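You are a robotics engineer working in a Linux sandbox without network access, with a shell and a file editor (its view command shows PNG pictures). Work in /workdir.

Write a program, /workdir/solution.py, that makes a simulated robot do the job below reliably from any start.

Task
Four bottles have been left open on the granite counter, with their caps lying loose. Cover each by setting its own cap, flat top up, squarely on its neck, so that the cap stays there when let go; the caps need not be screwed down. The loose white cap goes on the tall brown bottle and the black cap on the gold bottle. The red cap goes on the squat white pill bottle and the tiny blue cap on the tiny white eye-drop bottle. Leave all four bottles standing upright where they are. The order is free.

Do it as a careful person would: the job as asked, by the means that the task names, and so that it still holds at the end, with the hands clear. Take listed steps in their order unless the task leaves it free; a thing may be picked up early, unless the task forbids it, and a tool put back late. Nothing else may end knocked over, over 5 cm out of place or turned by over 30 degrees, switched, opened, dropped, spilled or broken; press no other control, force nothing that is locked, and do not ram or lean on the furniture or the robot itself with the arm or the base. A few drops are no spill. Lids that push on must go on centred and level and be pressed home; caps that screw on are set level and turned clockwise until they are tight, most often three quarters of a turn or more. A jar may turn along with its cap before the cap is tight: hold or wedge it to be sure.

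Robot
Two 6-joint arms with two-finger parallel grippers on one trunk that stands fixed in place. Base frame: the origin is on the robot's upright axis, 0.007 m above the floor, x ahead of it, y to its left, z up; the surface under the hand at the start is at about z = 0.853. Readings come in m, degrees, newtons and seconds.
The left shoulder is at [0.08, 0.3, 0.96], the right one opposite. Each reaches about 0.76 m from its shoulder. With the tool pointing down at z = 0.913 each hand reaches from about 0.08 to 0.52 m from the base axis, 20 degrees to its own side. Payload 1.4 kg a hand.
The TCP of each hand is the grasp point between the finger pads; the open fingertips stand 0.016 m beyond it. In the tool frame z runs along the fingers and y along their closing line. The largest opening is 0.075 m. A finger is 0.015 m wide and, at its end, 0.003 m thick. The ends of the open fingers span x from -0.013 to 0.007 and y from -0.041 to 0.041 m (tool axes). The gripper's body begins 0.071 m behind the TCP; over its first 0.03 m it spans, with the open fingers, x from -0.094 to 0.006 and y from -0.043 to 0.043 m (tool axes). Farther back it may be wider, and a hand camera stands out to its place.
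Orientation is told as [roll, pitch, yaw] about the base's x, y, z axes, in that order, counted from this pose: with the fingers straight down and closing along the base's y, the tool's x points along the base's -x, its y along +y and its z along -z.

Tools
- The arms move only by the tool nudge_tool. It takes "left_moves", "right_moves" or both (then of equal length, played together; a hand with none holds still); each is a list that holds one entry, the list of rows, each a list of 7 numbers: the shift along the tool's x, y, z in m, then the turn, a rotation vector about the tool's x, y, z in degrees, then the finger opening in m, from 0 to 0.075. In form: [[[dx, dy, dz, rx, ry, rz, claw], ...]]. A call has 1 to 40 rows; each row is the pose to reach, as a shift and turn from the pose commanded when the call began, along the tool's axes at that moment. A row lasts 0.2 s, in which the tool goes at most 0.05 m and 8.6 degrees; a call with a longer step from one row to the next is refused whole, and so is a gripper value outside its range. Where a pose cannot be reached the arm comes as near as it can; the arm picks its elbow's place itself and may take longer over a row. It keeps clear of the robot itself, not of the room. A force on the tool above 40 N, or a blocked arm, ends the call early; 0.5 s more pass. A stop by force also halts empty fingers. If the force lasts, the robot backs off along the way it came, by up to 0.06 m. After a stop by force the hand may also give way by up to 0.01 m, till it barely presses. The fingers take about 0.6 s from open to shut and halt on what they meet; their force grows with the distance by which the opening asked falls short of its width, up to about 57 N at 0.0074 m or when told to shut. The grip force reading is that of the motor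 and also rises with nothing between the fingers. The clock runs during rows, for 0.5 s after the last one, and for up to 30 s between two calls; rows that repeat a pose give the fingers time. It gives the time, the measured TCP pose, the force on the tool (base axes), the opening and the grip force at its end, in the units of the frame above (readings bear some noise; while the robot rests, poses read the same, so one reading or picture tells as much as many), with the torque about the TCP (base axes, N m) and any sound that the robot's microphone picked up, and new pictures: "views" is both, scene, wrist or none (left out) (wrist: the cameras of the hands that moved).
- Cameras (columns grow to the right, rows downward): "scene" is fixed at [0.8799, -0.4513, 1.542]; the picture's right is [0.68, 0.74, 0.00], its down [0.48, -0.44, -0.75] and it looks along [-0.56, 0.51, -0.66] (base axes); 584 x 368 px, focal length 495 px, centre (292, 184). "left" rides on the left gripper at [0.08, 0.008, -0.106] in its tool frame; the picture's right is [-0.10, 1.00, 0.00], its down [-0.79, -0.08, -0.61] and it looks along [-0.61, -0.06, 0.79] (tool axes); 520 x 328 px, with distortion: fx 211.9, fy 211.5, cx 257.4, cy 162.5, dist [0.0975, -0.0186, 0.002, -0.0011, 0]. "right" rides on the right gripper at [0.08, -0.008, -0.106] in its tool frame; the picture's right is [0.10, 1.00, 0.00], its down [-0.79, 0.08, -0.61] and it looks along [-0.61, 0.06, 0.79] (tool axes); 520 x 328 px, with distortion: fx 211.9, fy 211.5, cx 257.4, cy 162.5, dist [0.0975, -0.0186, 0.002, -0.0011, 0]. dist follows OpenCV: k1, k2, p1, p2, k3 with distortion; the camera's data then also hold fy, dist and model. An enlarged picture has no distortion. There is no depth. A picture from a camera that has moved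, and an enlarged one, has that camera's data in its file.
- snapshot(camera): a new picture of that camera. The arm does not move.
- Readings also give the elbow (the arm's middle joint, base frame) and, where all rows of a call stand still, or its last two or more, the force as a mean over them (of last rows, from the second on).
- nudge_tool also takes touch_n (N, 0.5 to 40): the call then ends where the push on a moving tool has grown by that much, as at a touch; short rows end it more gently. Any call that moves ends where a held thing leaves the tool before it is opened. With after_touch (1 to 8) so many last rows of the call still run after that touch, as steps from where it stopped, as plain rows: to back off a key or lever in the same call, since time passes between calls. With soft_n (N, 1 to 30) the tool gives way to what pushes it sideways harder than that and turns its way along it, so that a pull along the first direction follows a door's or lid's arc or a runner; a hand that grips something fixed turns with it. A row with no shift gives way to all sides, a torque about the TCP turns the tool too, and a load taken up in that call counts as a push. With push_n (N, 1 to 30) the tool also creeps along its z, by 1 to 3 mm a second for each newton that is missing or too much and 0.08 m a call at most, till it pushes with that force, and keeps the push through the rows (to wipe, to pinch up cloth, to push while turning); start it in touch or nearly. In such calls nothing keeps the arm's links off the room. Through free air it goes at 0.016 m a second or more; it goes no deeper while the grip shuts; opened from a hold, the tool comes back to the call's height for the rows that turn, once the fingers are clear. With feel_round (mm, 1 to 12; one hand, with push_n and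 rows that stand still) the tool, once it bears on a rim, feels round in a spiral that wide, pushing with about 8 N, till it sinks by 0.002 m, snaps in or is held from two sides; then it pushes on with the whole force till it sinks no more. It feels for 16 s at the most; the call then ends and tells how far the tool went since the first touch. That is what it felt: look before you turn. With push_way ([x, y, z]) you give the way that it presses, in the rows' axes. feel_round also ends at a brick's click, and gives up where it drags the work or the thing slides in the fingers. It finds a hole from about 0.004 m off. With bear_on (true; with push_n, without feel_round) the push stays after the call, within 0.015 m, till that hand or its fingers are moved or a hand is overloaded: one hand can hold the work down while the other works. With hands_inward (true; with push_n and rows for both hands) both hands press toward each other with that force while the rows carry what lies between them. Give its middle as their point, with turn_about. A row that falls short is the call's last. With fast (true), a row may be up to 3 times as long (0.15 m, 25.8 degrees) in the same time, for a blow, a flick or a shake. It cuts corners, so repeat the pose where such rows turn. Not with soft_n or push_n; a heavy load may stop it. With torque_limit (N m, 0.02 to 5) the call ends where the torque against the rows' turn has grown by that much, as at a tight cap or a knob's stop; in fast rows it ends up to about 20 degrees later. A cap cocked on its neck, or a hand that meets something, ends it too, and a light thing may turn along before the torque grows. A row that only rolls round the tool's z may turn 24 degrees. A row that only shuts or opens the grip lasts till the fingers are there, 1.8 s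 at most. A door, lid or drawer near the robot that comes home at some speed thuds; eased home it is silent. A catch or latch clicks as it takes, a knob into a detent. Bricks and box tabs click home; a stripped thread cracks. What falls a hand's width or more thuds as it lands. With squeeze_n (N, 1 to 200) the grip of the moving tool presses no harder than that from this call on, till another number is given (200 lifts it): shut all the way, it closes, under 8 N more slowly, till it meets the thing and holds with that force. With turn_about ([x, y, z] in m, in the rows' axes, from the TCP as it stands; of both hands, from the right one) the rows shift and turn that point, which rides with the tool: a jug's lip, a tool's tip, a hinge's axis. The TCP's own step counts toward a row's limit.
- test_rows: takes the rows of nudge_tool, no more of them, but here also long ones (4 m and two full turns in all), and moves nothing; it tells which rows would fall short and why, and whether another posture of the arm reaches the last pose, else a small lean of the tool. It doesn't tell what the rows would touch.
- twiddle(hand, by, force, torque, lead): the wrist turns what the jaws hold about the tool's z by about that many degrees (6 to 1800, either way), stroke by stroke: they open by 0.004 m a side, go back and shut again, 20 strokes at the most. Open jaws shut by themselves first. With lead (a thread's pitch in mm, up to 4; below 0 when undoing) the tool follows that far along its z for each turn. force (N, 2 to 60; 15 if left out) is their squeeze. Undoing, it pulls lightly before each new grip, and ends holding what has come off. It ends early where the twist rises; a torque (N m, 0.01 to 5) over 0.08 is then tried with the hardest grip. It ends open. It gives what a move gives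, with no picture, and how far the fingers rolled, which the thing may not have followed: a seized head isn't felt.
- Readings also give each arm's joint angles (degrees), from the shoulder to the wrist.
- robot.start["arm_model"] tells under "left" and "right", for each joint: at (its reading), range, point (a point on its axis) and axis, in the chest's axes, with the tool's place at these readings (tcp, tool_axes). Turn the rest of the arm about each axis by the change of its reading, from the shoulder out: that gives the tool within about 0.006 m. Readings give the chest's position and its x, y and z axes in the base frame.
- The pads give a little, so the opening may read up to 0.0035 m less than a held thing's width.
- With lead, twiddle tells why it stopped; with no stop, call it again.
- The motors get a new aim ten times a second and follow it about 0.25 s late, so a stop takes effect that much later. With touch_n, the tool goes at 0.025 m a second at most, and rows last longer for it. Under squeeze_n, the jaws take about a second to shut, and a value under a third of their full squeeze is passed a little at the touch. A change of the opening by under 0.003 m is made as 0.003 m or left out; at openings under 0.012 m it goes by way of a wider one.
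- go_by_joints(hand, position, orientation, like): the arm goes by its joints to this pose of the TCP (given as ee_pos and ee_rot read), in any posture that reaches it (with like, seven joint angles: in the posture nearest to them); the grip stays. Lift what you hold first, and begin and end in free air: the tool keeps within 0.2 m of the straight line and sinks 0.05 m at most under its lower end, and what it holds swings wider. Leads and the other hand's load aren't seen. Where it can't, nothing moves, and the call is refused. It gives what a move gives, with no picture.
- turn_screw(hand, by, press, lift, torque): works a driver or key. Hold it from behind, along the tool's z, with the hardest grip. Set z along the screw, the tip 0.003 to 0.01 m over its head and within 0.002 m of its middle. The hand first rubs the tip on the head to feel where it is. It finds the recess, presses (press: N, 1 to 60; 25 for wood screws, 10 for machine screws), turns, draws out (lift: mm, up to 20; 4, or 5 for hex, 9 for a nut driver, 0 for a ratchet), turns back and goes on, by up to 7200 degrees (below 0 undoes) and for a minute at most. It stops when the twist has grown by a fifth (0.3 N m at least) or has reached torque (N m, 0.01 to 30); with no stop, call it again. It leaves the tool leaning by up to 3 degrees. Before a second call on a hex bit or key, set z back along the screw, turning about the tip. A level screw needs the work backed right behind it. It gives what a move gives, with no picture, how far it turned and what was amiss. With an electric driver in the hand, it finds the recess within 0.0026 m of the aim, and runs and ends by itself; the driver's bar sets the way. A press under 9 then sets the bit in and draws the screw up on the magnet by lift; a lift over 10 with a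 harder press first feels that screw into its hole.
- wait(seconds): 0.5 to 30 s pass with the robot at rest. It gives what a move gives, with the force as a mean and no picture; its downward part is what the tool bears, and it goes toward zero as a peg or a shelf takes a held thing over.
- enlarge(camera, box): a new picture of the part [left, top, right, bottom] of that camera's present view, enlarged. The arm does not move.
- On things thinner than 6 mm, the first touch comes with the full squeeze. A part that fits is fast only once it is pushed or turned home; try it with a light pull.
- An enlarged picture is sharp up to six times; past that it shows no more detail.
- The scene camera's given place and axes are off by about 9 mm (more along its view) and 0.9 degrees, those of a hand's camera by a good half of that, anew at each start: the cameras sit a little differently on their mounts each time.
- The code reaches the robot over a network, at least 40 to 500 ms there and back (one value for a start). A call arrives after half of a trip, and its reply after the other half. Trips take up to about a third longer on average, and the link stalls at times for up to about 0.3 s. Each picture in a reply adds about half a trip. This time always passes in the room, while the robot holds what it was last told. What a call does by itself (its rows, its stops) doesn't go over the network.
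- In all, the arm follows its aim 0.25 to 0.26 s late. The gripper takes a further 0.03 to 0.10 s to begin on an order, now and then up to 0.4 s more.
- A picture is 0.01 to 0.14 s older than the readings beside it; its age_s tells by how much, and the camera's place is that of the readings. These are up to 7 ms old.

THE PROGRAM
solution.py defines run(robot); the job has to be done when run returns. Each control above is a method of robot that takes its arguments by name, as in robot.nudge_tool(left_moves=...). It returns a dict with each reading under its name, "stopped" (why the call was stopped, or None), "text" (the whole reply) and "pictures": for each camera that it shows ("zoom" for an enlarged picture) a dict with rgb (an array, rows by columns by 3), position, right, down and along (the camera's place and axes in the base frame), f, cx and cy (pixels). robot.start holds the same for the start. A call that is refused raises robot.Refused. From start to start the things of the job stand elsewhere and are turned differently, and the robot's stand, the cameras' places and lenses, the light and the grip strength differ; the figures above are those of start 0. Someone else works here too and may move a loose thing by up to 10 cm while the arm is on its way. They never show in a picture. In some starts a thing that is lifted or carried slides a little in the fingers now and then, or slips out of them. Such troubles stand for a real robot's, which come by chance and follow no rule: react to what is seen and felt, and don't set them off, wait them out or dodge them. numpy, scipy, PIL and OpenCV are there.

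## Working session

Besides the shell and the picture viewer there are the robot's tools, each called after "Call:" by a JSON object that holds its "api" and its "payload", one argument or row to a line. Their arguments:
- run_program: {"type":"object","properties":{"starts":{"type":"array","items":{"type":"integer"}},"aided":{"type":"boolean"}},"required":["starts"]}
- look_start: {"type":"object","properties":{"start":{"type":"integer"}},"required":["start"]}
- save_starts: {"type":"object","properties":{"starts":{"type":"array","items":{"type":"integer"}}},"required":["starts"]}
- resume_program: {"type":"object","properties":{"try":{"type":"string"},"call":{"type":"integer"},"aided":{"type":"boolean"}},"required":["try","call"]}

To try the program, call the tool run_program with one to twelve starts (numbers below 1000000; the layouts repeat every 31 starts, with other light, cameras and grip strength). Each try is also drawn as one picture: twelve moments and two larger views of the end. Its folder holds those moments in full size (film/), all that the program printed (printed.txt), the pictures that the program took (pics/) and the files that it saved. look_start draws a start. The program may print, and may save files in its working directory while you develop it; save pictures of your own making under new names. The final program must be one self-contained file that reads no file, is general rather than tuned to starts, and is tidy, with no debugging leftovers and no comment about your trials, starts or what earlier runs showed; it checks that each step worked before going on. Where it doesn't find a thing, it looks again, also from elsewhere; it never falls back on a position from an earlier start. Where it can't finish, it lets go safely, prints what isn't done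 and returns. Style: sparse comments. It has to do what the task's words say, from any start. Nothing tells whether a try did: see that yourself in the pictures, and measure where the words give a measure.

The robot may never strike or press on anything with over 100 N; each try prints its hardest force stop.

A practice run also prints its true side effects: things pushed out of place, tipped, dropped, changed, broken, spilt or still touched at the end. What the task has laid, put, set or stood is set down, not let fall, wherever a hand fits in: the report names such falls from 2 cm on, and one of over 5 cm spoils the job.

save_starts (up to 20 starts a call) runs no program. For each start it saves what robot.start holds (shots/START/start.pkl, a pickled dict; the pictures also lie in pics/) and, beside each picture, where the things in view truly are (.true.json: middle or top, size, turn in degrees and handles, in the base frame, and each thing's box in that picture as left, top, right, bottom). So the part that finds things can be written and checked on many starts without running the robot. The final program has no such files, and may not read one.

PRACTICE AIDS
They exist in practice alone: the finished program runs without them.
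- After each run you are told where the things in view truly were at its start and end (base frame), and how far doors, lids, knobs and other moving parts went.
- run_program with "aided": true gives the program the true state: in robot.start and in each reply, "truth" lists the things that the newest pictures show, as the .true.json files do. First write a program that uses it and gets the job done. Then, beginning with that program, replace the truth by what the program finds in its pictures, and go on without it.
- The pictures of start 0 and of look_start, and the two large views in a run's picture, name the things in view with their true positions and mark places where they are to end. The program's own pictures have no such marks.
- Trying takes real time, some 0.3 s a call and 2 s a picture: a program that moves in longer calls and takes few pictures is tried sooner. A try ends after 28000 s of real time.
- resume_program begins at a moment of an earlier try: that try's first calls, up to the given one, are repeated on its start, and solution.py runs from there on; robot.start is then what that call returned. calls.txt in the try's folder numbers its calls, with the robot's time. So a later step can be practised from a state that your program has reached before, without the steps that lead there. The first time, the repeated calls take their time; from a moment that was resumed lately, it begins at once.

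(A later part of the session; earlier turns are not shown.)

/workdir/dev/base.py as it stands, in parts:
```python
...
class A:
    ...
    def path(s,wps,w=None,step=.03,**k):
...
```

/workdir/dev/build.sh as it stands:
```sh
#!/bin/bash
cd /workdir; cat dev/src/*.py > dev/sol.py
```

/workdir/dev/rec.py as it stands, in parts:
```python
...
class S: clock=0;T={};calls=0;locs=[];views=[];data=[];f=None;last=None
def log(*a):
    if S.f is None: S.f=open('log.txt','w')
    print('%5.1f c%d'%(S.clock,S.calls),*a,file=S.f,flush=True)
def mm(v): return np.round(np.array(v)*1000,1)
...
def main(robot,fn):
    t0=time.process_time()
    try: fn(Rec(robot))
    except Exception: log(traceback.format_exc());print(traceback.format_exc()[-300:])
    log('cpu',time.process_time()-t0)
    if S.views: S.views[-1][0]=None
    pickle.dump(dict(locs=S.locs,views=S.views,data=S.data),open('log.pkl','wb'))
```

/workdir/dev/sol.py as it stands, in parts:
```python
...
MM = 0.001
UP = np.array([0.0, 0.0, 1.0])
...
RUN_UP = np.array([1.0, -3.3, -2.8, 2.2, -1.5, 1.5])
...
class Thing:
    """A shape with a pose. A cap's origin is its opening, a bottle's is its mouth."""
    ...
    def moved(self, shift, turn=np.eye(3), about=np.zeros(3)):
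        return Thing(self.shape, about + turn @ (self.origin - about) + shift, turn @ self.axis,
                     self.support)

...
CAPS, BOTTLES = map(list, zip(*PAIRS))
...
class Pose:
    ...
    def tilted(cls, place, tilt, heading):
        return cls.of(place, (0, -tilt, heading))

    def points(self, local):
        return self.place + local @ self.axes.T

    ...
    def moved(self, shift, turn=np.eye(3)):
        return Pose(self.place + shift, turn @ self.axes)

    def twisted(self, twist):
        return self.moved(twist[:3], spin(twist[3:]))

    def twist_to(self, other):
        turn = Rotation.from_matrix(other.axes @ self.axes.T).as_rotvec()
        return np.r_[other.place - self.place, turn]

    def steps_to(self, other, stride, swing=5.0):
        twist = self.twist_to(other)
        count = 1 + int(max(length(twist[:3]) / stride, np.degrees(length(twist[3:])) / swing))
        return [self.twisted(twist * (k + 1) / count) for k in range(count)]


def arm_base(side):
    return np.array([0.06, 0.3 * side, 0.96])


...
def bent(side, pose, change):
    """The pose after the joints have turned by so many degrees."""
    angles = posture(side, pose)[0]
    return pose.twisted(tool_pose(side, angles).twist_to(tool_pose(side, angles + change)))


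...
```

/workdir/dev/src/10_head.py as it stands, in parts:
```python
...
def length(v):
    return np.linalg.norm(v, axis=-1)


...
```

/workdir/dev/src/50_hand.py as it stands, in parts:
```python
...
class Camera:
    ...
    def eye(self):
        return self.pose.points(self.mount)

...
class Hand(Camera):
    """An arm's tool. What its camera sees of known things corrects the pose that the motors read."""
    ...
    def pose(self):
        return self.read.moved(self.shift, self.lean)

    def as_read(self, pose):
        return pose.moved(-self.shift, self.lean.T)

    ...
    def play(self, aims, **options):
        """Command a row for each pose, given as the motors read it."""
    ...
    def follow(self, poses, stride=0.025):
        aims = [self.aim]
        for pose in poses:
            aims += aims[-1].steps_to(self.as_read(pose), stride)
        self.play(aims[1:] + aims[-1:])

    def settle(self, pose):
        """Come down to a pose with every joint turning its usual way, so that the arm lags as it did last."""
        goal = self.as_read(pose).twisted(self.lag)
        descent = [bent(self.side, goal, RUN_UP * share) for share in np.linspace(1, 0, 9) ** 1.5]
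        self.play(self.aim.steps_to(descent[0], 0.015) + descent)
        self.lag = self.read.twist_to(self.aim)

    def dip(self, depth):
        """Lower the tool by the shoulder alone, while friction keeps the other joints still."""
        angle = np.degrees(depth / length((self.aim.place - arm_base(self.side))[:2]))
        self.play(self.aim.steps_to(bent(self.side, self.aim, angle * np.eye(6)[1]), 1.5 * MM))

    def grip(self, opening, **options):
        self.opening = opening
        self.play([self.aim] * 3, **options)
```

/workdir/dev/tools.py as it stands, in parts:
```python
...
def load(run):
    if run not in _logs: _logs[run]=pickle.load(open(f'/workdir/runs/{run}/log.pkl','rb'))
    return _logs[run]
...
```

```bash
cd /workdir/dev; python - <<'E'
p='src/50_hand.py';s=open(p).read()
a=s.index("    def settle(");b=s.index("    def grip(")
s=s[:a]+'''    def settle(self, pose):
        """Come down to a pose with every joint turning its usual way, so that the arm lags as it
        did last time. Then ease off, so that friction holds the joints where they are."""
        goal = self.as_read(pose).twisted(self.lag)
        descent = [bent(self.side, goal, RUN_UP * share) for share in (1, 1, 0.8, 0.6, 0.4, 0.2, 0, 0, 0.2)]
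        self.play(self.aim.steps_to(descent[0], 0.015) + descent)
        self.lag = self.read.twist_to(goal)

    def trim(self, goal):
        """Creep the held cap over a point by the wrist's joints, which move in the finest steps."""
        wrist, cap = np.eye(6)[3:5], self.load.origin
        effects = [self.lean @ (bent(self.side, self.read, one).points(cap) - self.read.points(cap))
                   for one in wrist]
        for _ in range(20):
            miss = (goal - self.cap.origin)[:2]
            if length(miss) < 0.3 * MM:
                break
            need = np.linalg.solve(np.transpose(effects)[:2], miss)
            step = np.sign(need) * np.clip(0.7 * abs(need), 0.12, 0.4) * (abs(need) > 0.05)
            self.play([bent(self.side, self.aim, step @ wrist)])

    def dip(self, depth):
        """Lower the tool by the shoulder alone, while friction keeps the other joints still."""
        angle = np.degrees(depth / length((self.aim.place - arm_base(self.side))[:2]))
        self.play(self.aim.steps_to(bent(self.side, self.aim, angle * np.eye(6)[1]), 2.5 * MM))

'''+s[b:]
open(p,'w').write(s)
E
./build.sh
cat > ../solution.py <<'E'
import sys; sys.path.insert(0,'/workdir/dev')
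from rec import *
def body(robot):
    for name,side,G in (('left',1,Pose.tilted((.57,.3,1.0),38,0)),('right',-1,Pose.tilted((.62,-.3,1.07),56,15))):
        h=Hand(robot,name,side);h.load=Thing(CAPS[0],(.007,0,.018))
        h.follow([h.pose.moved((-.02,0,.11)),Pose.tilted((.36,.3*side,1.08),40,0),G.moved(.02*UP)])
        goal=G.points(h.load.origin)
        for i in range(12):
            h.settle(G);e0=mm(h.cap.origin-goal);c=S.calls
            h.trim(goal);e1=mm(h.cap.origin-goal);n=S.calls-c;p=h.cap.origin
            h.dip(.007);e2=mm(h.cap.origin-p);h.dip(.004);e3=mm(h.cap.origin-p);h.dip(.004)
            log('RES',e0,n,e1,'dip',e2,e3,mm(h.cap.origin-p))
def run(robot): main(robot,body)
E
```

```text
(no output)
```

Call:
{"api": "run_program", "payload": {
  "starts": [9],
  "aided": true
}}

```text
start 9: the program ran to its end; ended at 396 s after 270 calls; force stops 0; side effects: none; picture: runs/012_start9/film.png
truly, at the start (base frame, m): eye drops cap middle [0.492, 0.26, 0.858], turned 3.0 degrees; eye drops middle [0.526, 0.159, 0.879], turned -148.0 degrees; pain relief cap middle [0.5, 0.1, 0.858], turned 3.0 degrees; pain relief middle [0.646, 0.111, 0.887], turned 135.0 degrees; fish oil cap middle [0.498, -0.06, 0.858], turned 3.0 degrees; fish oil middle [0.647, 0.028, 0.902], turned 52.0 degrees; peroxide cap middle [0.528, -0.239, 0.858], turned 3.0 degrees; peroxide middle [0.666, -0.091, 0.925], turned -21.0 degrees; toothbrush middle [0.723, 0.242, 0.86], turned 91.0 degrees; night guard middle [0.722, 0.383, 0.855], turned 23.0 degrees; third oak chest top drawer middle [0.72, -0.334, 0.742], slid to 0.0 (shut 0.0, open 0.42); first oak chest top drawer middle [0.678, 0.475, 0.742], slid to 0.0 (shut 0.0, open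 0.42); gold ring middle [0.74, 0.113, 0.853], turned 3.0 degrees; electric toothbrush middle [0.728, 0.533, 0.953], turned -87.0 degrees; second oak cupboard drawer middle [0.698, 0.07, 0.727], slid to 0.0 (shut 0.0, open 0.42); yellow sponge middle [0.81, 0.292, 0.866]
truly, at the end (base frame, m): eye drops cap middle [0.492, 0.26, 0.858], turned 3.0 degrees; eye drops middle [0.526, 0.159, 0.879], turned -148.0 degrees; pain relief cap middle [0.5, 0.1, 0.858], turned 3.0 degrees; pain relief middle [0.646, 0.111, 0.887], turned 135.0 degrees; fish oil cap middle [0.498, -0.06, 0.858], turned 3.0 degrees; fish oil middle [0.647, 0.028, 0.902], turned 52.0 degrees; peroxide cap middle [0.528, -0.239, 0.858], turned 3.0 degrees; peroxide middle [0.666, -0.091, 0.925], turned -21.0 degrees; toothbrush middle [0.723, 0.242, 0.86], turned 91.0 degrees; night guard middle [0.722, 0.383, 0.855], turned 23.0 degrees; makeup brush middle [0.758, -0.247, 0.861], turned 88.0 degrees; yellow sponge middle [0.81, 0.292, 0.866]; electric toothbrush middle [0.728, 0.533, 0.953], turned -87.0 degrees; gold ring middle [0.74, 0.113, 0.853], turned 3.0 degrees; blue wednesday lid middle [0.838, -0.303, 0.876], turned to -0.0 degrees (shut 0.0, open 115.0); blue tuesday lid middle [0.837, -0.273, 0.876], turned to -0.0 degrees (shut 0.0, open 115.0)
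truly, parts that move: third oak chest top drawer slides from 0 (shut) to 420 (open) mm: 0 at the start, 0 to 0 on the way, 0 at the end; first oak chest top drawer slides from 0 (shut) to 420 (open) mm: 0 at the start, 0 to 0 on the way, 0 at the end; second oak cupboard drawer slides from 0 (shut) to 420 (open) mm: 0 at the start, 0 to 0 on the way, 0 at the end; blue wednesday lid turns from 0 (shut) to 115 (open) degrees: -0 at the start, -0 to -0 on the way, -0 at the end; blue tuesday lid turns from 0 (shut) to 115 (open) degrees: -0 at the start, -0 to -0 on the way, -0 at the end
```

```bash
cd /workdir; grep -E "RES|TEXT" runs/012_start9/log.txt | cut -c7- | tr -s ' '; grep settle runs/012_start9/log.txt | sed -n '1p;13p'
```

```text
c9 RES [-1.7 1. 6.9] 4 [-0.3 0.1 9.1] dip [ 1.8 -0.7 -0.4] [ 2. -0.6 -5.8] [ 2.3 -0.7 -8.5]
c13 RES [0.2 0.1 1.3] 0 [0.2 0.1 1.3] dip [ 0.7 1. -2.6] [ 1.3 0.9 -5.9] [ 1.5 0.5 -7.1]
c27 RES [ 1.1 1.2 -1.2] 10 [ 0. -0. -0.7] dip [-1. 0.3 -3.8] [-0.6 0.4 -6.2] [ 0.3 0.9 -9.4]
c41 RES [-1.3 -0.7 1.7] 10 [-0. -0.3 3.7] dip [ 0.9 -0.2 -2.7] [ 2.1 -0.4 -5.4] [ 2.2 -1.1 -11.9]
c50 RES [ 0.3 0.3 -0.4] 5 [-0. -0.1 -1.6] dip [-0.6 -0.4 -0.9] [-1.9 -0.6 -8.5] [-1.3 -0.4 -8.7]
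c74 RES [ 0.8 0.2 -0.8] 20 [-0.9 -0.4 -0.8] dip [ 1.4 -0.2 -1. ] [ 1.6 -0.4 -2.5] [ 1.1 0.1 -10.1]
c96 RES [-0.6 -0.4 0.4] 18 [ 0.2 -0.2 3. ] dip [ 0.1 0.1 -4. ] [ 0.5 0.4 -7.8] [ 0.1 1.7 -11.9]
c102 RES [ 0.2 -0.4 -1.2] 2 [ 0.1 -0.2 -1.2] dip [ 0.3 0.4 -0.1] [ 0.4 1. -5.9] [ 1.4 0.5 -6.2]
c114 RES [-0.6 -0. 1.1] 8 [ 0. -0.1 3.6] dip [ 1.5 -0.4 -1.3] [-0.3 -0.8 -8.9] [ 0.5 -0.7 -11.4]
c123 RES [-0.7 0.9 -2. ] 5 [-0.1 -0.3 0.3] dip [ 0.1 0.6 -2.1] [ 0.2 0.5 -8. ] [ -0. 0.2 -10.8]
c135 RES [ 0.2 -1.4 4.2] 8 [ 0.3 -0. 3.8] dip [-1.1 0. -6. ] [ 0.1 0.3 -5.8] [ -0. -0.4 -11. ]
c149 RES [-0.1 1.5 -0.5] 10 [-0.1 0.1 -1.2] dip [ 0.3 0.3 -3.2] [ 0.4 0.7 -8.6] [ 0.9 0.7 -11.1]
c158 RES [-1.7 2. 8.9] 4 [-0.2 0.1 10.3] dip [ 2.1 -1.3 -2.5] [ 2.8 -1. -5.6] [ 3.1 -0.7 -7.2]
c164 RES [ 0.3 0. -1.6] 2 [ 0.2 -0.2 -1.8] dip [-0.5 -0. -1.5] [ 0.4 -0.2 -5.3] [ 0.5 -0.4 -7. ]
c171 RES [-0.9 0. -2. ] 3 [0.1 0. 2.6] dip [ 0.9 -0.6 -0.3] [ 1. -0.3 -5.9] [ 2. -1.1 -12.6]
c188 RES [-0. -2.1 3.2] 13 [-0. 0.2 4.1] dip [-0.3 0. -1.2] [ 0.5 0. -7.5] [ 1. 0. -8.3]
c196 RES [ 1.3 2.6 -0.4] 4 [ 0.1 -0. -1.9] dip [-1.5 -0.3 -3.2] [-0.2 -0.5 -3.7] [ -0.3 -0.6 -10.3]
c208 RES [ 0.7 -1.6 -0.2] 8 [-0.2 0.2 -0.4] dip [-1.2 -0.7 -1.5] [-0.5 -1.1 -6.1] [ 0.3 -0.7 -9.5]
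c215 RES [-0.8 0.4 0.8] 3 [-0.2 0.1 1.2] dip [0.3 0.1 0.1] [ 1. 0.1 -7.4] [ 1.2 -1.3 -8. ]
c220 RES [-0.6 1.5 -1.9] 1 [-0.2 0. -2.2] dip [1.2 0.5 1. ] [ 1.8 -0.3 -2.1] [ 2. -0.3 -2.9]
c227 RES [-0.6 -2. 0.8] 3 [ 0.2 -0. 1.9] dip [ 0.5 0.6 -1.2] [ 1.7 0.6 -5.4] [ 2.9 0.4 -9.7]
c234 RES [ 0.2 1.3 -0.9] 3 [ 0.3 0. -0.8] dip [-0.9 0.6 0.4] [-0.1 -0.4 -3.8] [ 0.8 -0.2 -11.3]
c246 RES [-0.5 -0.4 1.5] 8 [0.1 0.3 4.4] dip [ 1.3 1. -4.1] [ 2.4 1. -6.8] [ 2.7 -0.5 -8.4]
c270 RES [ 0.6 1.1 -1.6] 20 [-0.2 0.2 -1.3] dip [ 1.4 -0.5 -0.4] [ 1.6 -0.4 -2.1] [ 2.5 -0.6 -8. ]
  8.5 c2 settle left [ 570.  300. 1000.] [  0. -38.   0.] lee 20.3 err [-1.9  1.   6.8] jl [  6  27 -67  22 -13  -4] w75.0
222.3 c151 settle right [ 620. -300. 1070.] [  0. -56.  15.] lee 16.7 err [-1.8  2.   8.8] jl [ -7  -8  23 -34   7 -17] w75.0
```

```bash
cd /workdir/dev && wc -l src/* && cat src/10_head.py src/20_shapes.py src/30_vision.py
```

```text
   51 src/10_head.py
  138 src/20_shapes.py
  122 src/30_vision.py
  102 src/35_search.py
   68 src/37_marks.py
  131 src/40_arm.py
  181 src/50_hand.py
  104 src/60_world.py
  118 src/70_plan.py
  108 src/80_job.py
 1123 total
"""Set four loose caps on their bottles, lining each one up with its neck by sight."""
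import itertools

import cv2
import numpy as np
from scipy.spatial import ConvexHull
from scipy.spatial.transform import Rotation

MM = 0.001
UP = np.array([0.0, 0.0, 1.0])
COUNTER_Z = 0.858
WORK_AREA = np.array([[0.34, -0.50], [0.84, 0.56]])
CAP_HEIGHT = 16 * MM
SEAT_DEPTH = 10 * MM
SAFE_Z = COUNTER_Z + 0.21
WIDE_OPEN = 0.075
SQUEEZE = 30
HOPELESS = 100
PAD_POINT = MM * np.array([2, 0, 11])
TIP_CORNER = MM * np.array([5, 0, 16])
ROOMY = 45 * MM
RUN_UP = np.array([1.0, -3.3, -2.8, 2.2, -1.5, 1.5])
FINGER_END = MM * np.array([(-17, -1.7, -25), (-15, -1.7, -4), (-1, -1.7, 0), (0, -0.5, 0),
                            (0, 1, 0), (0, 1.5, -1), (0, 5.3, -25), (0, 9, -33)])


def unit(v):
    return v / np.maximum(np.linalg.norm(v, axis=-1, keepdims=True), 1e-12)


def length(v):
    return np.linalg.norm(v, axis=-1)


def spin(vector):
    return Rotation.from_rotvec(vector).as_matrix()


def turn_onto(a, b):
    axis = np.cross(a, b)
    return spin(unit(axis) * np.arctan2(length(axis), a @ b))


def degrees_between(a, b):
    return np.degrees(np.arctan2(length(np.cross(a, b)), a @ b))


def ramp(x, low, high):
    return np.clip((x - low) / (high - low), 0, 1)


# ---------------------------------------------------------------- shapes

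class Shape:
    """A body of revolution. A row is: radius and height (mm), how plainly a crease shows
    there, how exact the outline is, and the colour of the band up to the next row."""

    def __init__(self, name, rows, focus, span):
        self.name = name
        self.r, self.h = np.array([row[:2] for row in rows]).T * MM
        self.crease, self.trust = np.array([row[2:4] for row in rows]).T
        self.colours = [row[4] for row in rows]
        self.normals = unit(np.c_[-np.diff(self.h), np.diff(self.r)])
        self.radius, self.low, self.high = self.r.max(), self.h.min(), self.h.max()
        self.focus, self.span = focus * MM, span * MM
        outer = slice(np.flatnonzero(self.h == self.high)[-1], np.argmin(self.h) + 1)
        self.wall = (self.h[outer] - 1e-8 * np.arange(len(self.h))[outer])[::-1], self.r[outer][::-1]


def cap_shape(name, r, colour):
    return Shape(name, [
        (0, 16, 0, 0, None), (r - 1.5, 16, 0, 1, None), (r - 0.45, 15.55, 0.3, 1, None),
        (r, 14.5, 0, 1, colour), (r, 0.4, 0, 1, None), (r - 0.4, 0, 0.5, 1, None),
        (r - 2, 0, 0.5, 0.3, None), (r - 2, 14, 0, 0, None)], focus=8, span=r + 2)


def bottle_shape(name, neck, collar, body, shoulder, height, colour, collar_colour):
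    return Shape(name, [
        (neck - 2, -16, 0, 0, None), (neck - 2, 0, 0.8, 0.4, None), (neck - 0.3, 0, 0.3, 1, None),
        (neck, -0.3, 0, 1, colour), (neck, -15.7, 1, 1, collar_colour),
        (collar - 0.7, -15.7, 0, 1, None), (collar, -16.4, 0, 1, collar_colour),
        (collar, -17.4, 0, 1, None), (collar - 0.4, -17.8, 0, 1, None), (neck, -17.8, 1, 0.1, colour),
        (body, -shoulder, 0, 0.15, None), (body, 2 - height, 0, 0.15, None),
        (body - 2, -height, 0, 0.1, None), (0, -height, 0, 0, None)], focus=-14, span=body + 6)


class Thing:
    """A shape with a pose. A cap's origin is its opening, a bottle's is its mouth."""

    def __init__(self, shape, origin, axis=UP, support=0.0):
        self.shape, self.origin, self.axis = shape, np.array(origin, float), unit(axis)
        self.support = support

    @property
    def middle(self):
        return self.origin + self.shape.focus * self.axis

    def moved(self, shift, turn=np.eye(3), about=np.zeros(3)):
        return Thing(self.shape, about + turn @ (self.origin - about) + shift, turn @ self.axis,
                     self.support)

    def rim(self):
        angle = np.linspace(0, 2 * np.pi, 12, False)
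        ring = self.shape.radius * np.c_[np.cos(angle), np.sin(angle), 0 * angle]
        return self.origin + ring @ turn_onto(UP, self.axis).T

    def hides(self, points, eye):
        shape = self.shape
        way = unit(eye - points)
        rel = points - self.origin
        flat, flat_way = (v - np.outer(v @ self.axis, self.axis) for v in (rel, way))
        speed = np.maximum(length(flat_way), 0.2)
        nearest = -(flat * flat_way).sum(1) / speed ** 2
        first = np.maximum(nearest - shape.radius / speed, 0.3 * MM)
        last = np.maximum(nearest + shape.radius / speed, first)
        t = first[:, None] + (last - first)[:, None] * np.linspace(0, 1, 30) ** 2
        h = (rel @ self.axis)[:, None] + t * (way @ self.axis)[:, None]
        r = length(flat[:, None] + t[..., None] * flat_way[:, None])
        within = (h > shape.low + 0.05 * MM) & (h < shape.high - 0.05 * MM)
        return (within & (r < np.interp(h, *shape.wall) - 0.2 * MM)).any(1)

    def facing(self, eye):
        rel = eye - self.origin
        rise = rel @ self.axis
        flat = rel - rise * self.axis
        front = unit(flat)
        return np.array([front, np.cross(self.axis, front)]), length(flat), rise

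    def outline(self, eye, step, others=()):
        """Edge points seen from the eye, with their tangents, plainness and exactness."""
        s = self.shape
        basis, away, rise = self.facing(eye)
        lean = s.normals[:, 0] * away
        level = s.normals[:, 1] * (rise - s.h[:-1]) - s.normals[:, 0] * s.r[:-1]
        parts = []
        for i in range(1, len(s.r) - 1):
            angle = np.linspace(0, 2 * np.pi, max(12, int(2 * np.pi * s.r[i] / step)), False)
            before, after = (lean[k] * np.cos(angle) + level[k] > 0 for k in (i - 1, i))
            convex = np.linalg.det(s.normals[i - 1:i + 1]) < 0
            plain = np.where(before & after, s.crease[i], (before ^ after) & convex)
            out = np.c_[np.cos(angle), np.sin(angle)][plain > 0] @ basis
            plain = plain[plain > 0]
            parts.append((s.r[i] * out + s.h[i] * self.axis, np.cross(self.axis, out), plain,
                          plain * s.trust[i]))
            if lean[i] > abs(level[i]):
                cos = -level[i] / lean[i]
                for sin in np.sqrt(1 - cos ** 2) * np.array([1, -1]):
                    out = np.array([cos, sin]) @ basis
                    a, b = (s.r[k] * out + s.h[k] * self.axis for k in (i, i + 1))
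                    n = int(length(np.cross(b - a, unit(eye - self.origin))) / step + 0.5)
                    t = (np.arange(n)[:, None] + 0.5) / max(n, 1)
                    parts.append((a + t * (b - a), np.tile(unit(b - a), (n, 1)), np.ones(n),
                                  np.full(n, s.trust[i])))
        points, tangents, plain, exact = (np.concatenate(x) for x in zip(*parts))
        points = points + self.origin
        seen = ~np.any([thing.hides(points, eye) for thing in (self, *others)], axis=0)
        return points[seen], tangents[seen], plain[seen], exact[seen]

    def patches(self, eye, others=()):
        """Surface points seen from the eye, by colour."""
        s = self.shape
        basis = self.facing(eye)[0]
        angle = np.linspace(-1.1, 1.1, 7)
        out = np.c_[np.cos(angle), np.sin(angle)] @ basis
        found = {}
        for i, colour in enumerate(s.colours):
            for t in (0.3, 0.7) if colour else ():
                r, h = (v[i] + t * (v[i + 1] - v[i]) for v in (s.r, s.h))
                found.setdefault(colour, []).append(self.origin + r * out + h * self.axis)
        for colour, points in found.items():
            points = np.concatenate(points)
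            hidden = np.any([thing.hides(points, eye) for thing in (self, *others)], axis=0)
            if not hidden.all():
                yield colour, points[~hidden]


PAIRS = [
    (cap_shape("white cap", 20.0, "white"),
     bottle_shape("brown bottle", 17.0, 20.0, 32.4, 41.5, 148, "brown", "white")),
    (cap_shape("black cap", 18.0, "black"),
     bottle_shape("gold bottle", 15.0, 17.85, 28.0, 38, 103, "gold", "black")),
    (cap_shape("red cap", 14.5, "red"),
     bottle_shape("pill bottle", 11.5, 14.3, 21.1, 33, 73, "white", "red")),
    (cap_shape("blue cap", 10.0, "blue"),
     bottle_shape("eye-drop bottle", 7.05, 9.83, 13.2, 27.3, 58, "white", "blue")),
]
CAPS, BOTTLES = map(list, zip(*PAIRS))


# ---------------------------------------------------------------- vision

class View:
    """An undistorted picture with its camera."""

    def __init__(self, rgb, eye, axes, f, centre):
        self.rgb = np.asarray(rgb, np.float32)
        self.eye, self.axes, self.f = np.array(eye, float), np.array(axes, float), f
        self.centre = np.array(centre, float)
        self.size = np.array(self.rgb.shape[1::-1])
        self.cache = {}

    @classmethod
    def of(cls, picture):
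        axes = [picture[key] for key in ("right", "down", "along")]
        return cls(picture["rgb"], picture["position"], axes, picture["f"],
                   (picture["cx"] - 0.5, picture["cy"] - 0.5))

    def depth(self, points):
        return np.maximum((points - self.eye) @ self.axes[2], 1e-3)

    def project(self, points):
        flat = (points - self.eye) @ self.axes[:2].T
        return self.centre + self.f * flat / self.depth(points)[..., None]

    def point_at(self, pixel, depth):
        return self.eye + depth * np.append((pixel - self.centre) / self.f, 1) @ self.axes

    def shows(self, pixels, margin=0):
        return np.all((pixels >= margin) & (pixels <= self.size - 1 - margin), axis=-1)

    def normals(self, points, tangents):
        along = unit(self.project(points + 1e-4 * tangents) - self.project(points))
        return along @ np.array([[0, 1], [-1, 0]])

    def halved(self):
        if "half" not in self.cache:
            width, height = self.size // 2
            rgb = cv2.resize(self.rgb[:2 * height, :2 * width], (width, height),
                             interpolation=cv2.INTER_AREA)
            self.cache["half"] = View(rgb, self.eye, self.axes, self.f / 2, self.centre / 2 - 0.25)
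        return self.cache["half"]

    def pyramid(self, thing):
        """This picture and halvings of it, coarsest first, down to where the thing is small."""
        levels = [self]
        while thing.shape.r[4] * levels[0].f / self.depth(thing.origin) > 44 and len(levels) < 4:
            levels.insert(0, levels[0].halved())
        return levels

    def sample(self, pixels, image=None):
        pixels = pixels.astype(np.float32)
        return cv2.remap(self.rgb if image is None else image, pixels[..., 0], pixels[..., 1],
                         cv2.INTER_LINEAR, borderMode=cv2.BORDER_REPLICATE)

    def nearest_edges(self, pixels, normals, reach):
        """Signed distance along each normal to the plainest step in colour, and its contrast."""
        steps = np.arange(-2 * reach - 6, 2 * reach + 7) / 2
        line = pixels[:, None] + steps[:, None] * normals[:, None]
        along = (normals @ np.array([[0, 1], [-1, 0]]))[:, None]
        strip = np.mean([self.sample(line + k * along) for k in range(-2, 3)], axis=0)
        strip, steps, n = np.log(strip + 50), steps[5:-5], len(steps)
        contrast = length(sum(w * (strip[:, 5 + k:n - 5 + k] - strip[:, 5 - k:n - 5 - k])
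                              for k, w in enumerate((0.3, 0.3, 0.2, 0.13, 0.07), 1)))
        peaks = contrast[:, 1:-1] >= np.maximum(contrast[:, :-2], contrast[:, 2:])
        best = 1 + np.argmax((contrast * np.exp(-0.8 * (steps / reach) ** 2))[:, 1:-1] * peaks, 1)
        a, b, c = (contrast[np.arange(len(best)), best + k] for k in (-1, 0, 1))
        peak = b >= np.maximum(a, c)
        return steps[best] + 0.25 * peak * (c - a) / np.maximum(2 * b - a - c, 1e-6), b * peak


def edge_field(rgb):
    """Edge directions as doubled angles, with a strength that saturates."""
    smooth = cv2.GaussianBlur(np.log(rgb + 50), (0, 0), 0.6)
    gx, gy = cv2.Sobel(smooth, -1, 1, 0) / 8, cv2.Sobel(smooth, -1, 0, 1) / 8
    field = np.dstack([(gx ** 2 - gy ** 2).sum(2), (2 * gx * gy).sum(2)])
    return field / ((gx ** 2 + gy ** 2).sum(2) + 0.035 ** 2)[..., None]


def edge_match(view, thing, others=()):
    """The share of the thing's outline along which the picture has edges."""
    view = view.pyramid(thing)[:2][-1]
    if "edges" not in view.cache:
        view.cache["edges"] = edge_field(view.rgb)
    points, tangents, _, exact = thing.outline(view.eye, 3 * view.depth(thing.origin) / view.f, others)
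    pixels = view.project(points)
    weights = exact ** 2 * view.shows(pixels, 2)
    if weights.sum() <= 0.4 * (exact ** 2).sum():
        return 0.0
    x, y = view.normals(points, tangents).T
    field = view.sample(pixels[None], view.cache["edges"])[0]
    return np.average((x ** 2 - y ** 2) * field[:, 0] + 2 * x * y * field[:, 1], weights=weights)


def fit_step(view, thing, guess, sway, slack, others, reach):
    """Pull an outline onto edges within reach (pixels). The axis is held to the guess's within
    about sway degrees, and the distance from the camera within about slack."""
    points, tangents, _, exact = thing.outline(view.eye, 4 * view.depth(thing.origin) / view.f, others)
    shown = view.shows(view.project(points), 4)
    if shown.sum() < 12:
        return thing
    points, exact = points[shown], exact[shown]
    pixels, normals = view.project(points), view.normals(points, tangents[shown])
    miss, contrast = view.nearest_edges(pixels, normals, reach)
    sure = exact ** 2 * contrast ** 2 / (contrast ** 2 + 0.15 ** 2)
    outward = ((pixels - view.centre) * normals).sum(1)
    pull = view.f * normals @ view.axes[:2] - np.outer(outward, view.axes[2])
    pull /= view.depth(points)[:, None]
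    hinges, sight = thing.facing(view.eye)[0], unit(thing.origin - view.eye)
    jacobian = np.c_[pull, np.cross(points - thing.origin, pull) @ hinges.T]
    prior = np.zeros((5, 5))
    prior[:3, :3] = np.eye(3) / 0.1 ** 2 + np.outer(sight, sight) / slack ** 2
    prior[3:, 3:] = np.eye(2) / np.radians(sway) ** 2
    back = np.r_[guess.origin - thing.origin, hinges @ np.cross(thing.axis, guess.axis)]
    change = np.zeros(5)
    for width in reach * np.array([0.7, 0.5, 0.4, 0.4]):
        weight = sure / (1 + exact * ((miss - jacobian @ change) / width) ** 2) ** 2
        change = np.linalg.solve((jacobian.T * weight) @ jacobian + prior,
                                 jacobian.T @ (weight * miss) + prior @ back)
    return thing.moved(change[:3], spin(change[3:] @ hinges), thing.origin)
```

```bash
cd /workdir/dev && cat src/35_search.py src/37_marks.py src/40_arm.py
```

```text
def likeness(rgb, colour):
    red, green, blue = np.moveaxis(np.log(rgb + 6), -1, 0)
    warm, yellow = red - green, green - blue
    if colour == "red":
        return ramp(warm - yellow, 0.25, 0.6)
    if colour == "blue":
        return ramp(blue - red, 0.0, 0.25) * ramp(-yellow, 0.03, 0.18)
    if colour == "gold":
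        return ramp(yellow - warm, 0.15, 0.4)
    if colour == "brown":
        return ramp(warm, 0.25, 0.42) * ramp(warm - yellow, -0.15, 0.05) * ramp(warm - yellow, 1.0, 0.7)
    if colour == "black":
        return ramp(rgb.max(-1), 120, 55) * ramp(np.ptp(rgb, axis=-1), 60, 35)
    return ramp(rgb[..., 1], 20, 60) * ramp(abs(warm - 0.1), 0.3, 0.15) * ramp(abs(yellow - 0.15), 0.45, 0.2)


def colour_match(view, thing, others=()):
    """How well the worst of the thing's colours shows where it should."""
    marks = [1.0]
    for colour, points in thing.patches(view.eye, others):
        pixels = view.project(points)
        pixels = pixels[view.shows(pixels)]
        marks.append(likeness(view.sample(pixels[None]), colour).mean() if len(pixels) else 0)
    return min(marks) if len(marks) > 1 else 0.0


def search(view, guesses, radius, others=()):
    """Slide each guess over the picture by up to radius (m); give the matches, best first."""
    first = guesses[0]
    per_metre = view.f / view.depth(first.origin)
    zoom = min(1.0, 17 / (per_metre * first.shape.r[4]))
    slide = int(min(radius * per_metre, view.size[0]) * zoom) + 1
    half = slide + int(2.2 * first.shape.span * per_metre * zoom) + 3
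    corner = view.project(first.middle) * zoom - half
    blur = round(0.45 * np.sqrt(1 / zoom ** 2 - 1), 1)
    if blur not in view.cache:
        view.cache[blur] = cv2.GaussianBlur(view.rgb, (0, 0), blur) if blur else view.rgb
    warp = np.c_[zoom * np.eye(2), -corner]
    size = (2 * half + 1,) * 2
    crop = cv2.warpAffine(view.cache[blur], warp, size, borderMode=cv2.BORDER_REPLICATE)
    inside = cv2.warpAffine(np.ones(view.rgb.shape[:2], np.float32), warp, size)
    field = cv2.GaussianBlur(edge_field(crop), (0, 0), 0.5) * inside[..., None]
    colours = {c: likeness(crop, c) * inside for c in set(first.shape.colours) if c}

    def windows(image, points):
        for x, y in np.round(view.project(points) * zoom - corner).astype(int):
            fits = slide <= min(x, y) and max(x, y) <= 2 * half - slide
            yield image[y - slide:y + slide + 1, x - slide:x + slide + 1] if fits else None

    found = []
    for guess in guesses:
        points, tangents, plain, exact = guess.outline(view.eye, 2.5 / (per_metre * zoom), others)
        x, y = view.normals(points, tangents).T
        weights = np.sqrt(plain * exact)
        doubled = (np.c_[x ** 2 - y ** 2, 2 * x * y] * weights[:, None]).astype(np.float32)
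        score, total = np.zeros((2 * slide + 1,) * 2, np.float32), 1e-6
        for window, (a, b), weight in zip(windows(field, points), doubled, weights):
            if window is not None:
                score += a * window[..., 0] + b * window[..., 1]
                total += weight
        for colour, points in guess.patches(view.eye, others):
            seen = [w for w in windows(colours[colour], points) if w is not None]
            score *= 0.15 + 0.85 * sum(seen) / max(len(seen), 1)
        y, x = np.unravel_index(score.argmax(), score.shape)
        pixel = view.project(guess.middle) + (np.array([x, y]) - slide) / zoom
        middle = view.point_at(pixel, view.depth(guess.middle))
        turn = turn_onto(guess.middle - view.eye, middle - view.eye)
        found.append(guess.moved(middle - guess.middle, turn, guess.middle))
        found[-1].support = float(score[y, x] / total)
    return sorted(found, key=lambda thing: -thing.support)


def variants(view, thing, stretch, sway):
    """The thing nearer and farther by up to a share stretch, and leaning by up to sway degrees."""
    hinges = thing.facing(view.eye)[0]
    leans = np.radians(np.linspace(-sway, sway, 3)) if sway > 3 else [0]
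    steps = sorted(range(-round(stretch / 0.05), round(stretch / 0.05) + 1), key=abs)
    return [thing.moved((thing.origin - view.eye) * (1.05 ** k - 1), spin(np.array(lean) @ hinges),
                        thing.origin)
            for k in steps for lean in itertools.product(leans, leans)]


def locate(view, guess, radius, sway, others=(), slack=None, need=0.3):
    """Find a thing within radius of a guess; None if nothing there looks like it."""
    slack = slack or radius
    stretch = min(0.3, slack / length(guess.origin - view.eye))
    levels = view.pyramid(guess)

    def fit(thing, level, reaches):
        for reach in reaches:
            thing = fit_step(level, thing, guess, sway, slack, others, reach)
        thing.support = edge_match(view, thing, others)
        thing.support *= ramp(colour_match(view, thing, others), 0.15, 0.5)
        return thing

    seeds = search(view, variants(view, guess, stretch, sway), radius, others)[:6]
    best = max((fit(seed, levels[0], (3, 3, 2)) for seed in seeds), key=lambda t: t.support)
    for level in levels:
        best = fit(best, level, (2, 2))
    return best if best.support > need else None


def find_fingertip(view, tip):
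    """The pixel where a dark finger ends, near where it should. All is in the tool's axes."""
    expected, per_mm = view.project(tip), MM * view.f / view.depth(tip)
    corners = view.project(tip + FINGER_END * (1, np.sign(tip[1]), 1)) - expected
    half = int(14 * per_mm)
    model = np.full((2 * half + 1,) * 2, 255, np.uint8)
    cv2.fillPoly(model, [np.round(16 * (corners + half)).astype(np.int32)], 0, cv2.LINE_AA, 4)

    def slopes(image):
        image = cv2.GaussianBlur(image.astype(np.float32), (0, 0), 1.2)
        return np.dstack([cv2.Sobel(image, -1, 1, 0), cv2.Sobel(image, -1, 0, 1)]) / 8

    wanted, seen = slopes(model), slopes(np.log(view.rgb.max(2) + 20))
    wanted /= 1 + length(np.indices(model.shape).T - half)[..., None] / (1.5 * per_mm)
    seen /= np.hypot(length(seen), 0.05)[..., None]
    score = sum(cv2.filter2D(seen[..., k], -1, wanted[..., k]) for k in (0, 1)) / length(wanted).sum()
    rows, columns = np.indices(score.shape)
    score[np.hypot(columns - expected[0], rows - expected[1]) > 22 * per_mm] = 0
    return np.array(np.unravel_index(score.argmax(), score.shape)[::-1], float), score.max()


def find_camera(view, opening):
    """Where a hand camera must sit to see the fingertips as it does, and how well they show."""
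    tips = np.array([(5 * MM, side * (opening / 2 + 2.1 * MM), 16 * MM) for side in (1, -1)])
    for _ in range(2):
        pixels, scores = zip(*(find_fingertip(view, tip) for tip in tips))
        seen = np.array([view.point_at(pixel, view.depth(tip)) for pixel, tip in zip(pixels, tips)])
        scale = length(tips[0] - tips[1]) / max(length(seen[0] - seen[1]), MM)
        view.eye = tips.mean(0) - np.clip(scale, 0.75, 1.25) * (seen.mean(0) - view.eye)
    return view.eye, min(scores)


def find_counter_edge(view, things):
    """A point on the counter's front edge and the way inward: the first long line before the things."""
    field = cv2.GaussianBlur(edge_field(view.rgb), (0, 0), 0.7)
    places = np.array([thing.origin for thing in things])
    middle = np.append(places[:, :2].mean(0), COUNTER_Z)
    lines = []
    for angle in np.radians(np.arange(-15, 15.1, 0.25)):
        inward, along = spin(angle * UP).T[:2]
        foremost = ((places - middle) @ inward).min()
        starts = middle + np.outer(np.arange(foremost - 0.2, foremost - 0.015, MM), inward)
        points = starts[:, None] + np.outer(np.linspace(-0.35, 0.35, 140), along)
        pixels = view.project(points)
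        x, y = np.moveaxis(view.normals(points, along), -1, 0)
        agree = (view.sample(pixels, field) * np.dstack([x ** 2 - y ** 2, 2 * x * y])).sum(2)
        shown = view.shows(pixels, 2)
        scores = (agree * shown).sum(1) / np.maximum(shown.sum(1), 70)
        lines += [(score, start, inward) for score, start in zip(scores, starts)]
    best = max(line[0] for line in lines)
    nearest = min(length(start - middle) for score, start, _ in lines if score >= 0.7 * best)
    return max((line for line in lines if length(line[1] - middle) < nearest + 4 * MM),
               key=lambda line: line[0])[1:]


def fuse(sightings):
    """One pose from several (thing, line of sight). Each counts most across its picture."""
    sums = np.zeros((2, 3, 4))
    for thing, sight in sightings:
        across = unit(np.cross(sight, UP))
        ways = np.array([across, np.cross(unit(sight), across), unit(sight)])
        errors = (0.15 * MM, 0.5 * MM, 0.012 * length(sight)), (1, 3, 3)
        for total, error, value in zip(sums, errors, (thing.origin, thing.axis)):
            weight = (ways.T * (thing.support / np.array(error)) ** 2) @ ways
            total += np.c_[weight, weight @ value]
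    return Thing(thing.shape, *(np.linalg.solve(total[:, :3], total[:, 3]) for total in sums))


# ---------------------------------------------------------------- arm geometry

class Pose:
    def __init__(self, place, axes):
        self.place, self.axes = np.array(place, float), np.array(axes, float)

    @classmethod
    def of(cls, place, angles):
        turn = Rotation.from_euler("xyz", angles, degrees=True).as_matrix()
        return cls(place, turn * (-1, 1, -1))

    @classmethod
    def tilted(cls, place, tilt, heading):
        return cls.of(place, (0, -tilt, heading))

    def points(self, local):
        return self.place + local @ self.axes.T

    def carry(self, thing):
        return thing.moved(self.place, self.axes)

    def inverse(self):
        return Pose(-self.place @ self.axes, self.axes.T)

    def moved(self, shift, turn=np.eye(3)):
        return Pose(self.place + shift, turn @ self.axes)

    def twisted(self, twist):
        return self.moved(twist[:3], spin(twist[3:]))

    def twist_to(self, other):
        turn = Rotation.from_matrix(other.axes @ self.axes.T).as_rotvec()
        return np.r_[other.place - self.place, turn]

    def steps_to(self, other, stride, swing=5.0):
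        twist = self.twist_to(other)
        count = 1 + int(max(length(twist[:3]) / stride, np.degrees(length(twist[3:])) / swing))
        return [self.twisted(twist * (k + 1) / count) for k in range(count)]


def arm_base(side):
    return np.array([0.06, 0.3 * side, 0.96])


def posture(side, pose):
    """The six joint angles for a tool pose, and how much farther the arm could stretch."""
    x, y, z = pose.points(np.array([-0.0435, 0, -0.1665])) - arm_base(side)
    yaw = np.arctan2(y, x)
    outward, across, upward = spin(-yaw * UP) @ pose.axes
    pitch = np.pi - np.arctan2(outward[2], -upward[2])
    out, up = np.hypot(x, y) - 0.02 - 0.074 * np.sin(pitch), z - 0.074 * np.cos(pitch)
    upper, fore = 0.264, 0.2522
    bend = np.arccos(np.clip((out ** 2 + up ** 2 - upper ** 2 - fore ** 2) / (2 * upper * fore), -1, 1))
    shoulder = np.arctan2(out, up) - np.arctan2(fore * np.sin(bend), upper + fore * np.cos(bend))
    angles = (yaw, shoulder, bend, pitch - shoulder - bend, np.arcsin(across[2]), np.arctan2(*across[:2]))
    return np.degrees(angles), upper + fore - np.hypot(out, up)


def tool_pose(side, angles):
    yaw, shoulder, bend, wrist, swing, roll = np.radians(angles)
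    pitches, links = np.cumsum([shoulder, bend, wrist]), np.array([0.264, 0.2522, 0.074])
    centre = spin(yaw * UP) @ (0.02 + links @ np.sin(pitches), 0, links @ np.cos(pitches))
    axes = Rotation.from_euler("ZYX", (yaw, pitches[2], -swing)).as_matrix() @ spin(roll * UP)
    return Pose(arm_base(side) + centre + axes @ (0.0435, 0, 0.1665), axes)


def bent(side, pose, change):
    """The pose after the joints have turned by so many degrees."""
    angles = posture(side, pose)[0]
    return pose.twisted(tool_pose(side, angles).twist_to(tool_pose(side, angles + change)))


def leeway(side, pose):
    """Degrees to the nearest joint limit; 3 mm of stretch count as one."""
    (_, shoulder, bend, wrist, swing, roll), stretch = posture(side, pose)
    return min(stretch / (3 * MM), 60 + shoulder, 145 - bend, 88 - abs(wrist), 88 - abs(swing),
               118 - abs(roll))


def block(near, far, count):
    """Points through a tapering block. Each end is (z, x from, x to, y from, y to) in mm."""
    ends = np.linspace(near, far, count[2])
    return MM * np.array([(x, y, end[0]) for end in ends for x in np.linspace(*end[1:3], count[0])
                          for y in np.linspace(*end[3:], count[1])])


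FINGER = np.r_[block((16, -8, 6, 0, 4), (-12, -30, 7, 0, 9), (3, 2, 4)),
               block((-24, -41, 7, 0, 16), (-60, -80, 7, 0, 35), (4, 3, 4))]
PALM = np.r_[block((-68, -94, 6, -55, 55), (-100, -94, 6, -55, 55), (5, 7, 3)),
             block((-120, -85, 0, -40, 40), (-200, -85, 0, -40, 40), (3, 5, 5)),
             block((-105, 15, 55, -8, 8), (-135, 15, 55, -8, 8), (3, 2, 2)),
             block((-98, 68, 100, -22, 22), (-130, 68, 100, -22, 22), (3, 4, 3))]


class Solid:
    """A convex part of a hand, which may hide things from a camera."""

    def __init__(self, corners):
        self.corners = corners
        self.planes = ConvexHull(corners).equations

    def moved(self, shift, turn, about):
        return Solid(about + (self.corners - about) @ turn.T + shift)

    def hides(self, points, eye):
        here, there = (p @ self.planes[:, :3].T + self.planes[:, 3] for p in (points, eye))
        crossing = here / (here - there + 1e-12)
        enters = np.where(here > 0, np.where(there > 0, 2, crossing), 0).max(1)
        return enters < np.where(there > 0, crossing, 1).clip(max=1).min(1)


def hand_solids(pose, opening):
    finger = block((17, -8, 8, -0.8, 4), (-60, -75, 8, -0.8, 28), (2, 2, 2)) + (0, opening / 2, 0)
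    palm = block((-55, -90, 6, -50, 50), (-200, -85, 0, -35, 35), (2, 2, 2))
    return [Solid(pose.points(part)) for part in (finger, finger * (1, -1, 1), palm)]


def past_corner(a, b):
    """Signed distance from the region where both a and b are negative."""
    return np.hypot(np.maximum(a, 0), np.maximum(b, 0)) + np.minimum(np.maximum(a, b), 0)


def gap_to(thing, points):
    shape, rel = thing.shape, points - thing.origin
    if thing.axis[2] < 0.9:
        centre = (shape.low + shape.high) / 2 * thing.axis
        return length(rel - centre).min() - np.hypot(shape.radius, (shape.high - shape.low) / 2)
    r, h = (np.r_[v, (v[1:] + v[:-1]) / 2] for v in (shape.r, shape.h))
    return past_corner(length(rel[:, :2])[:, None] - r, rel[:, 2:] - h).min()
```

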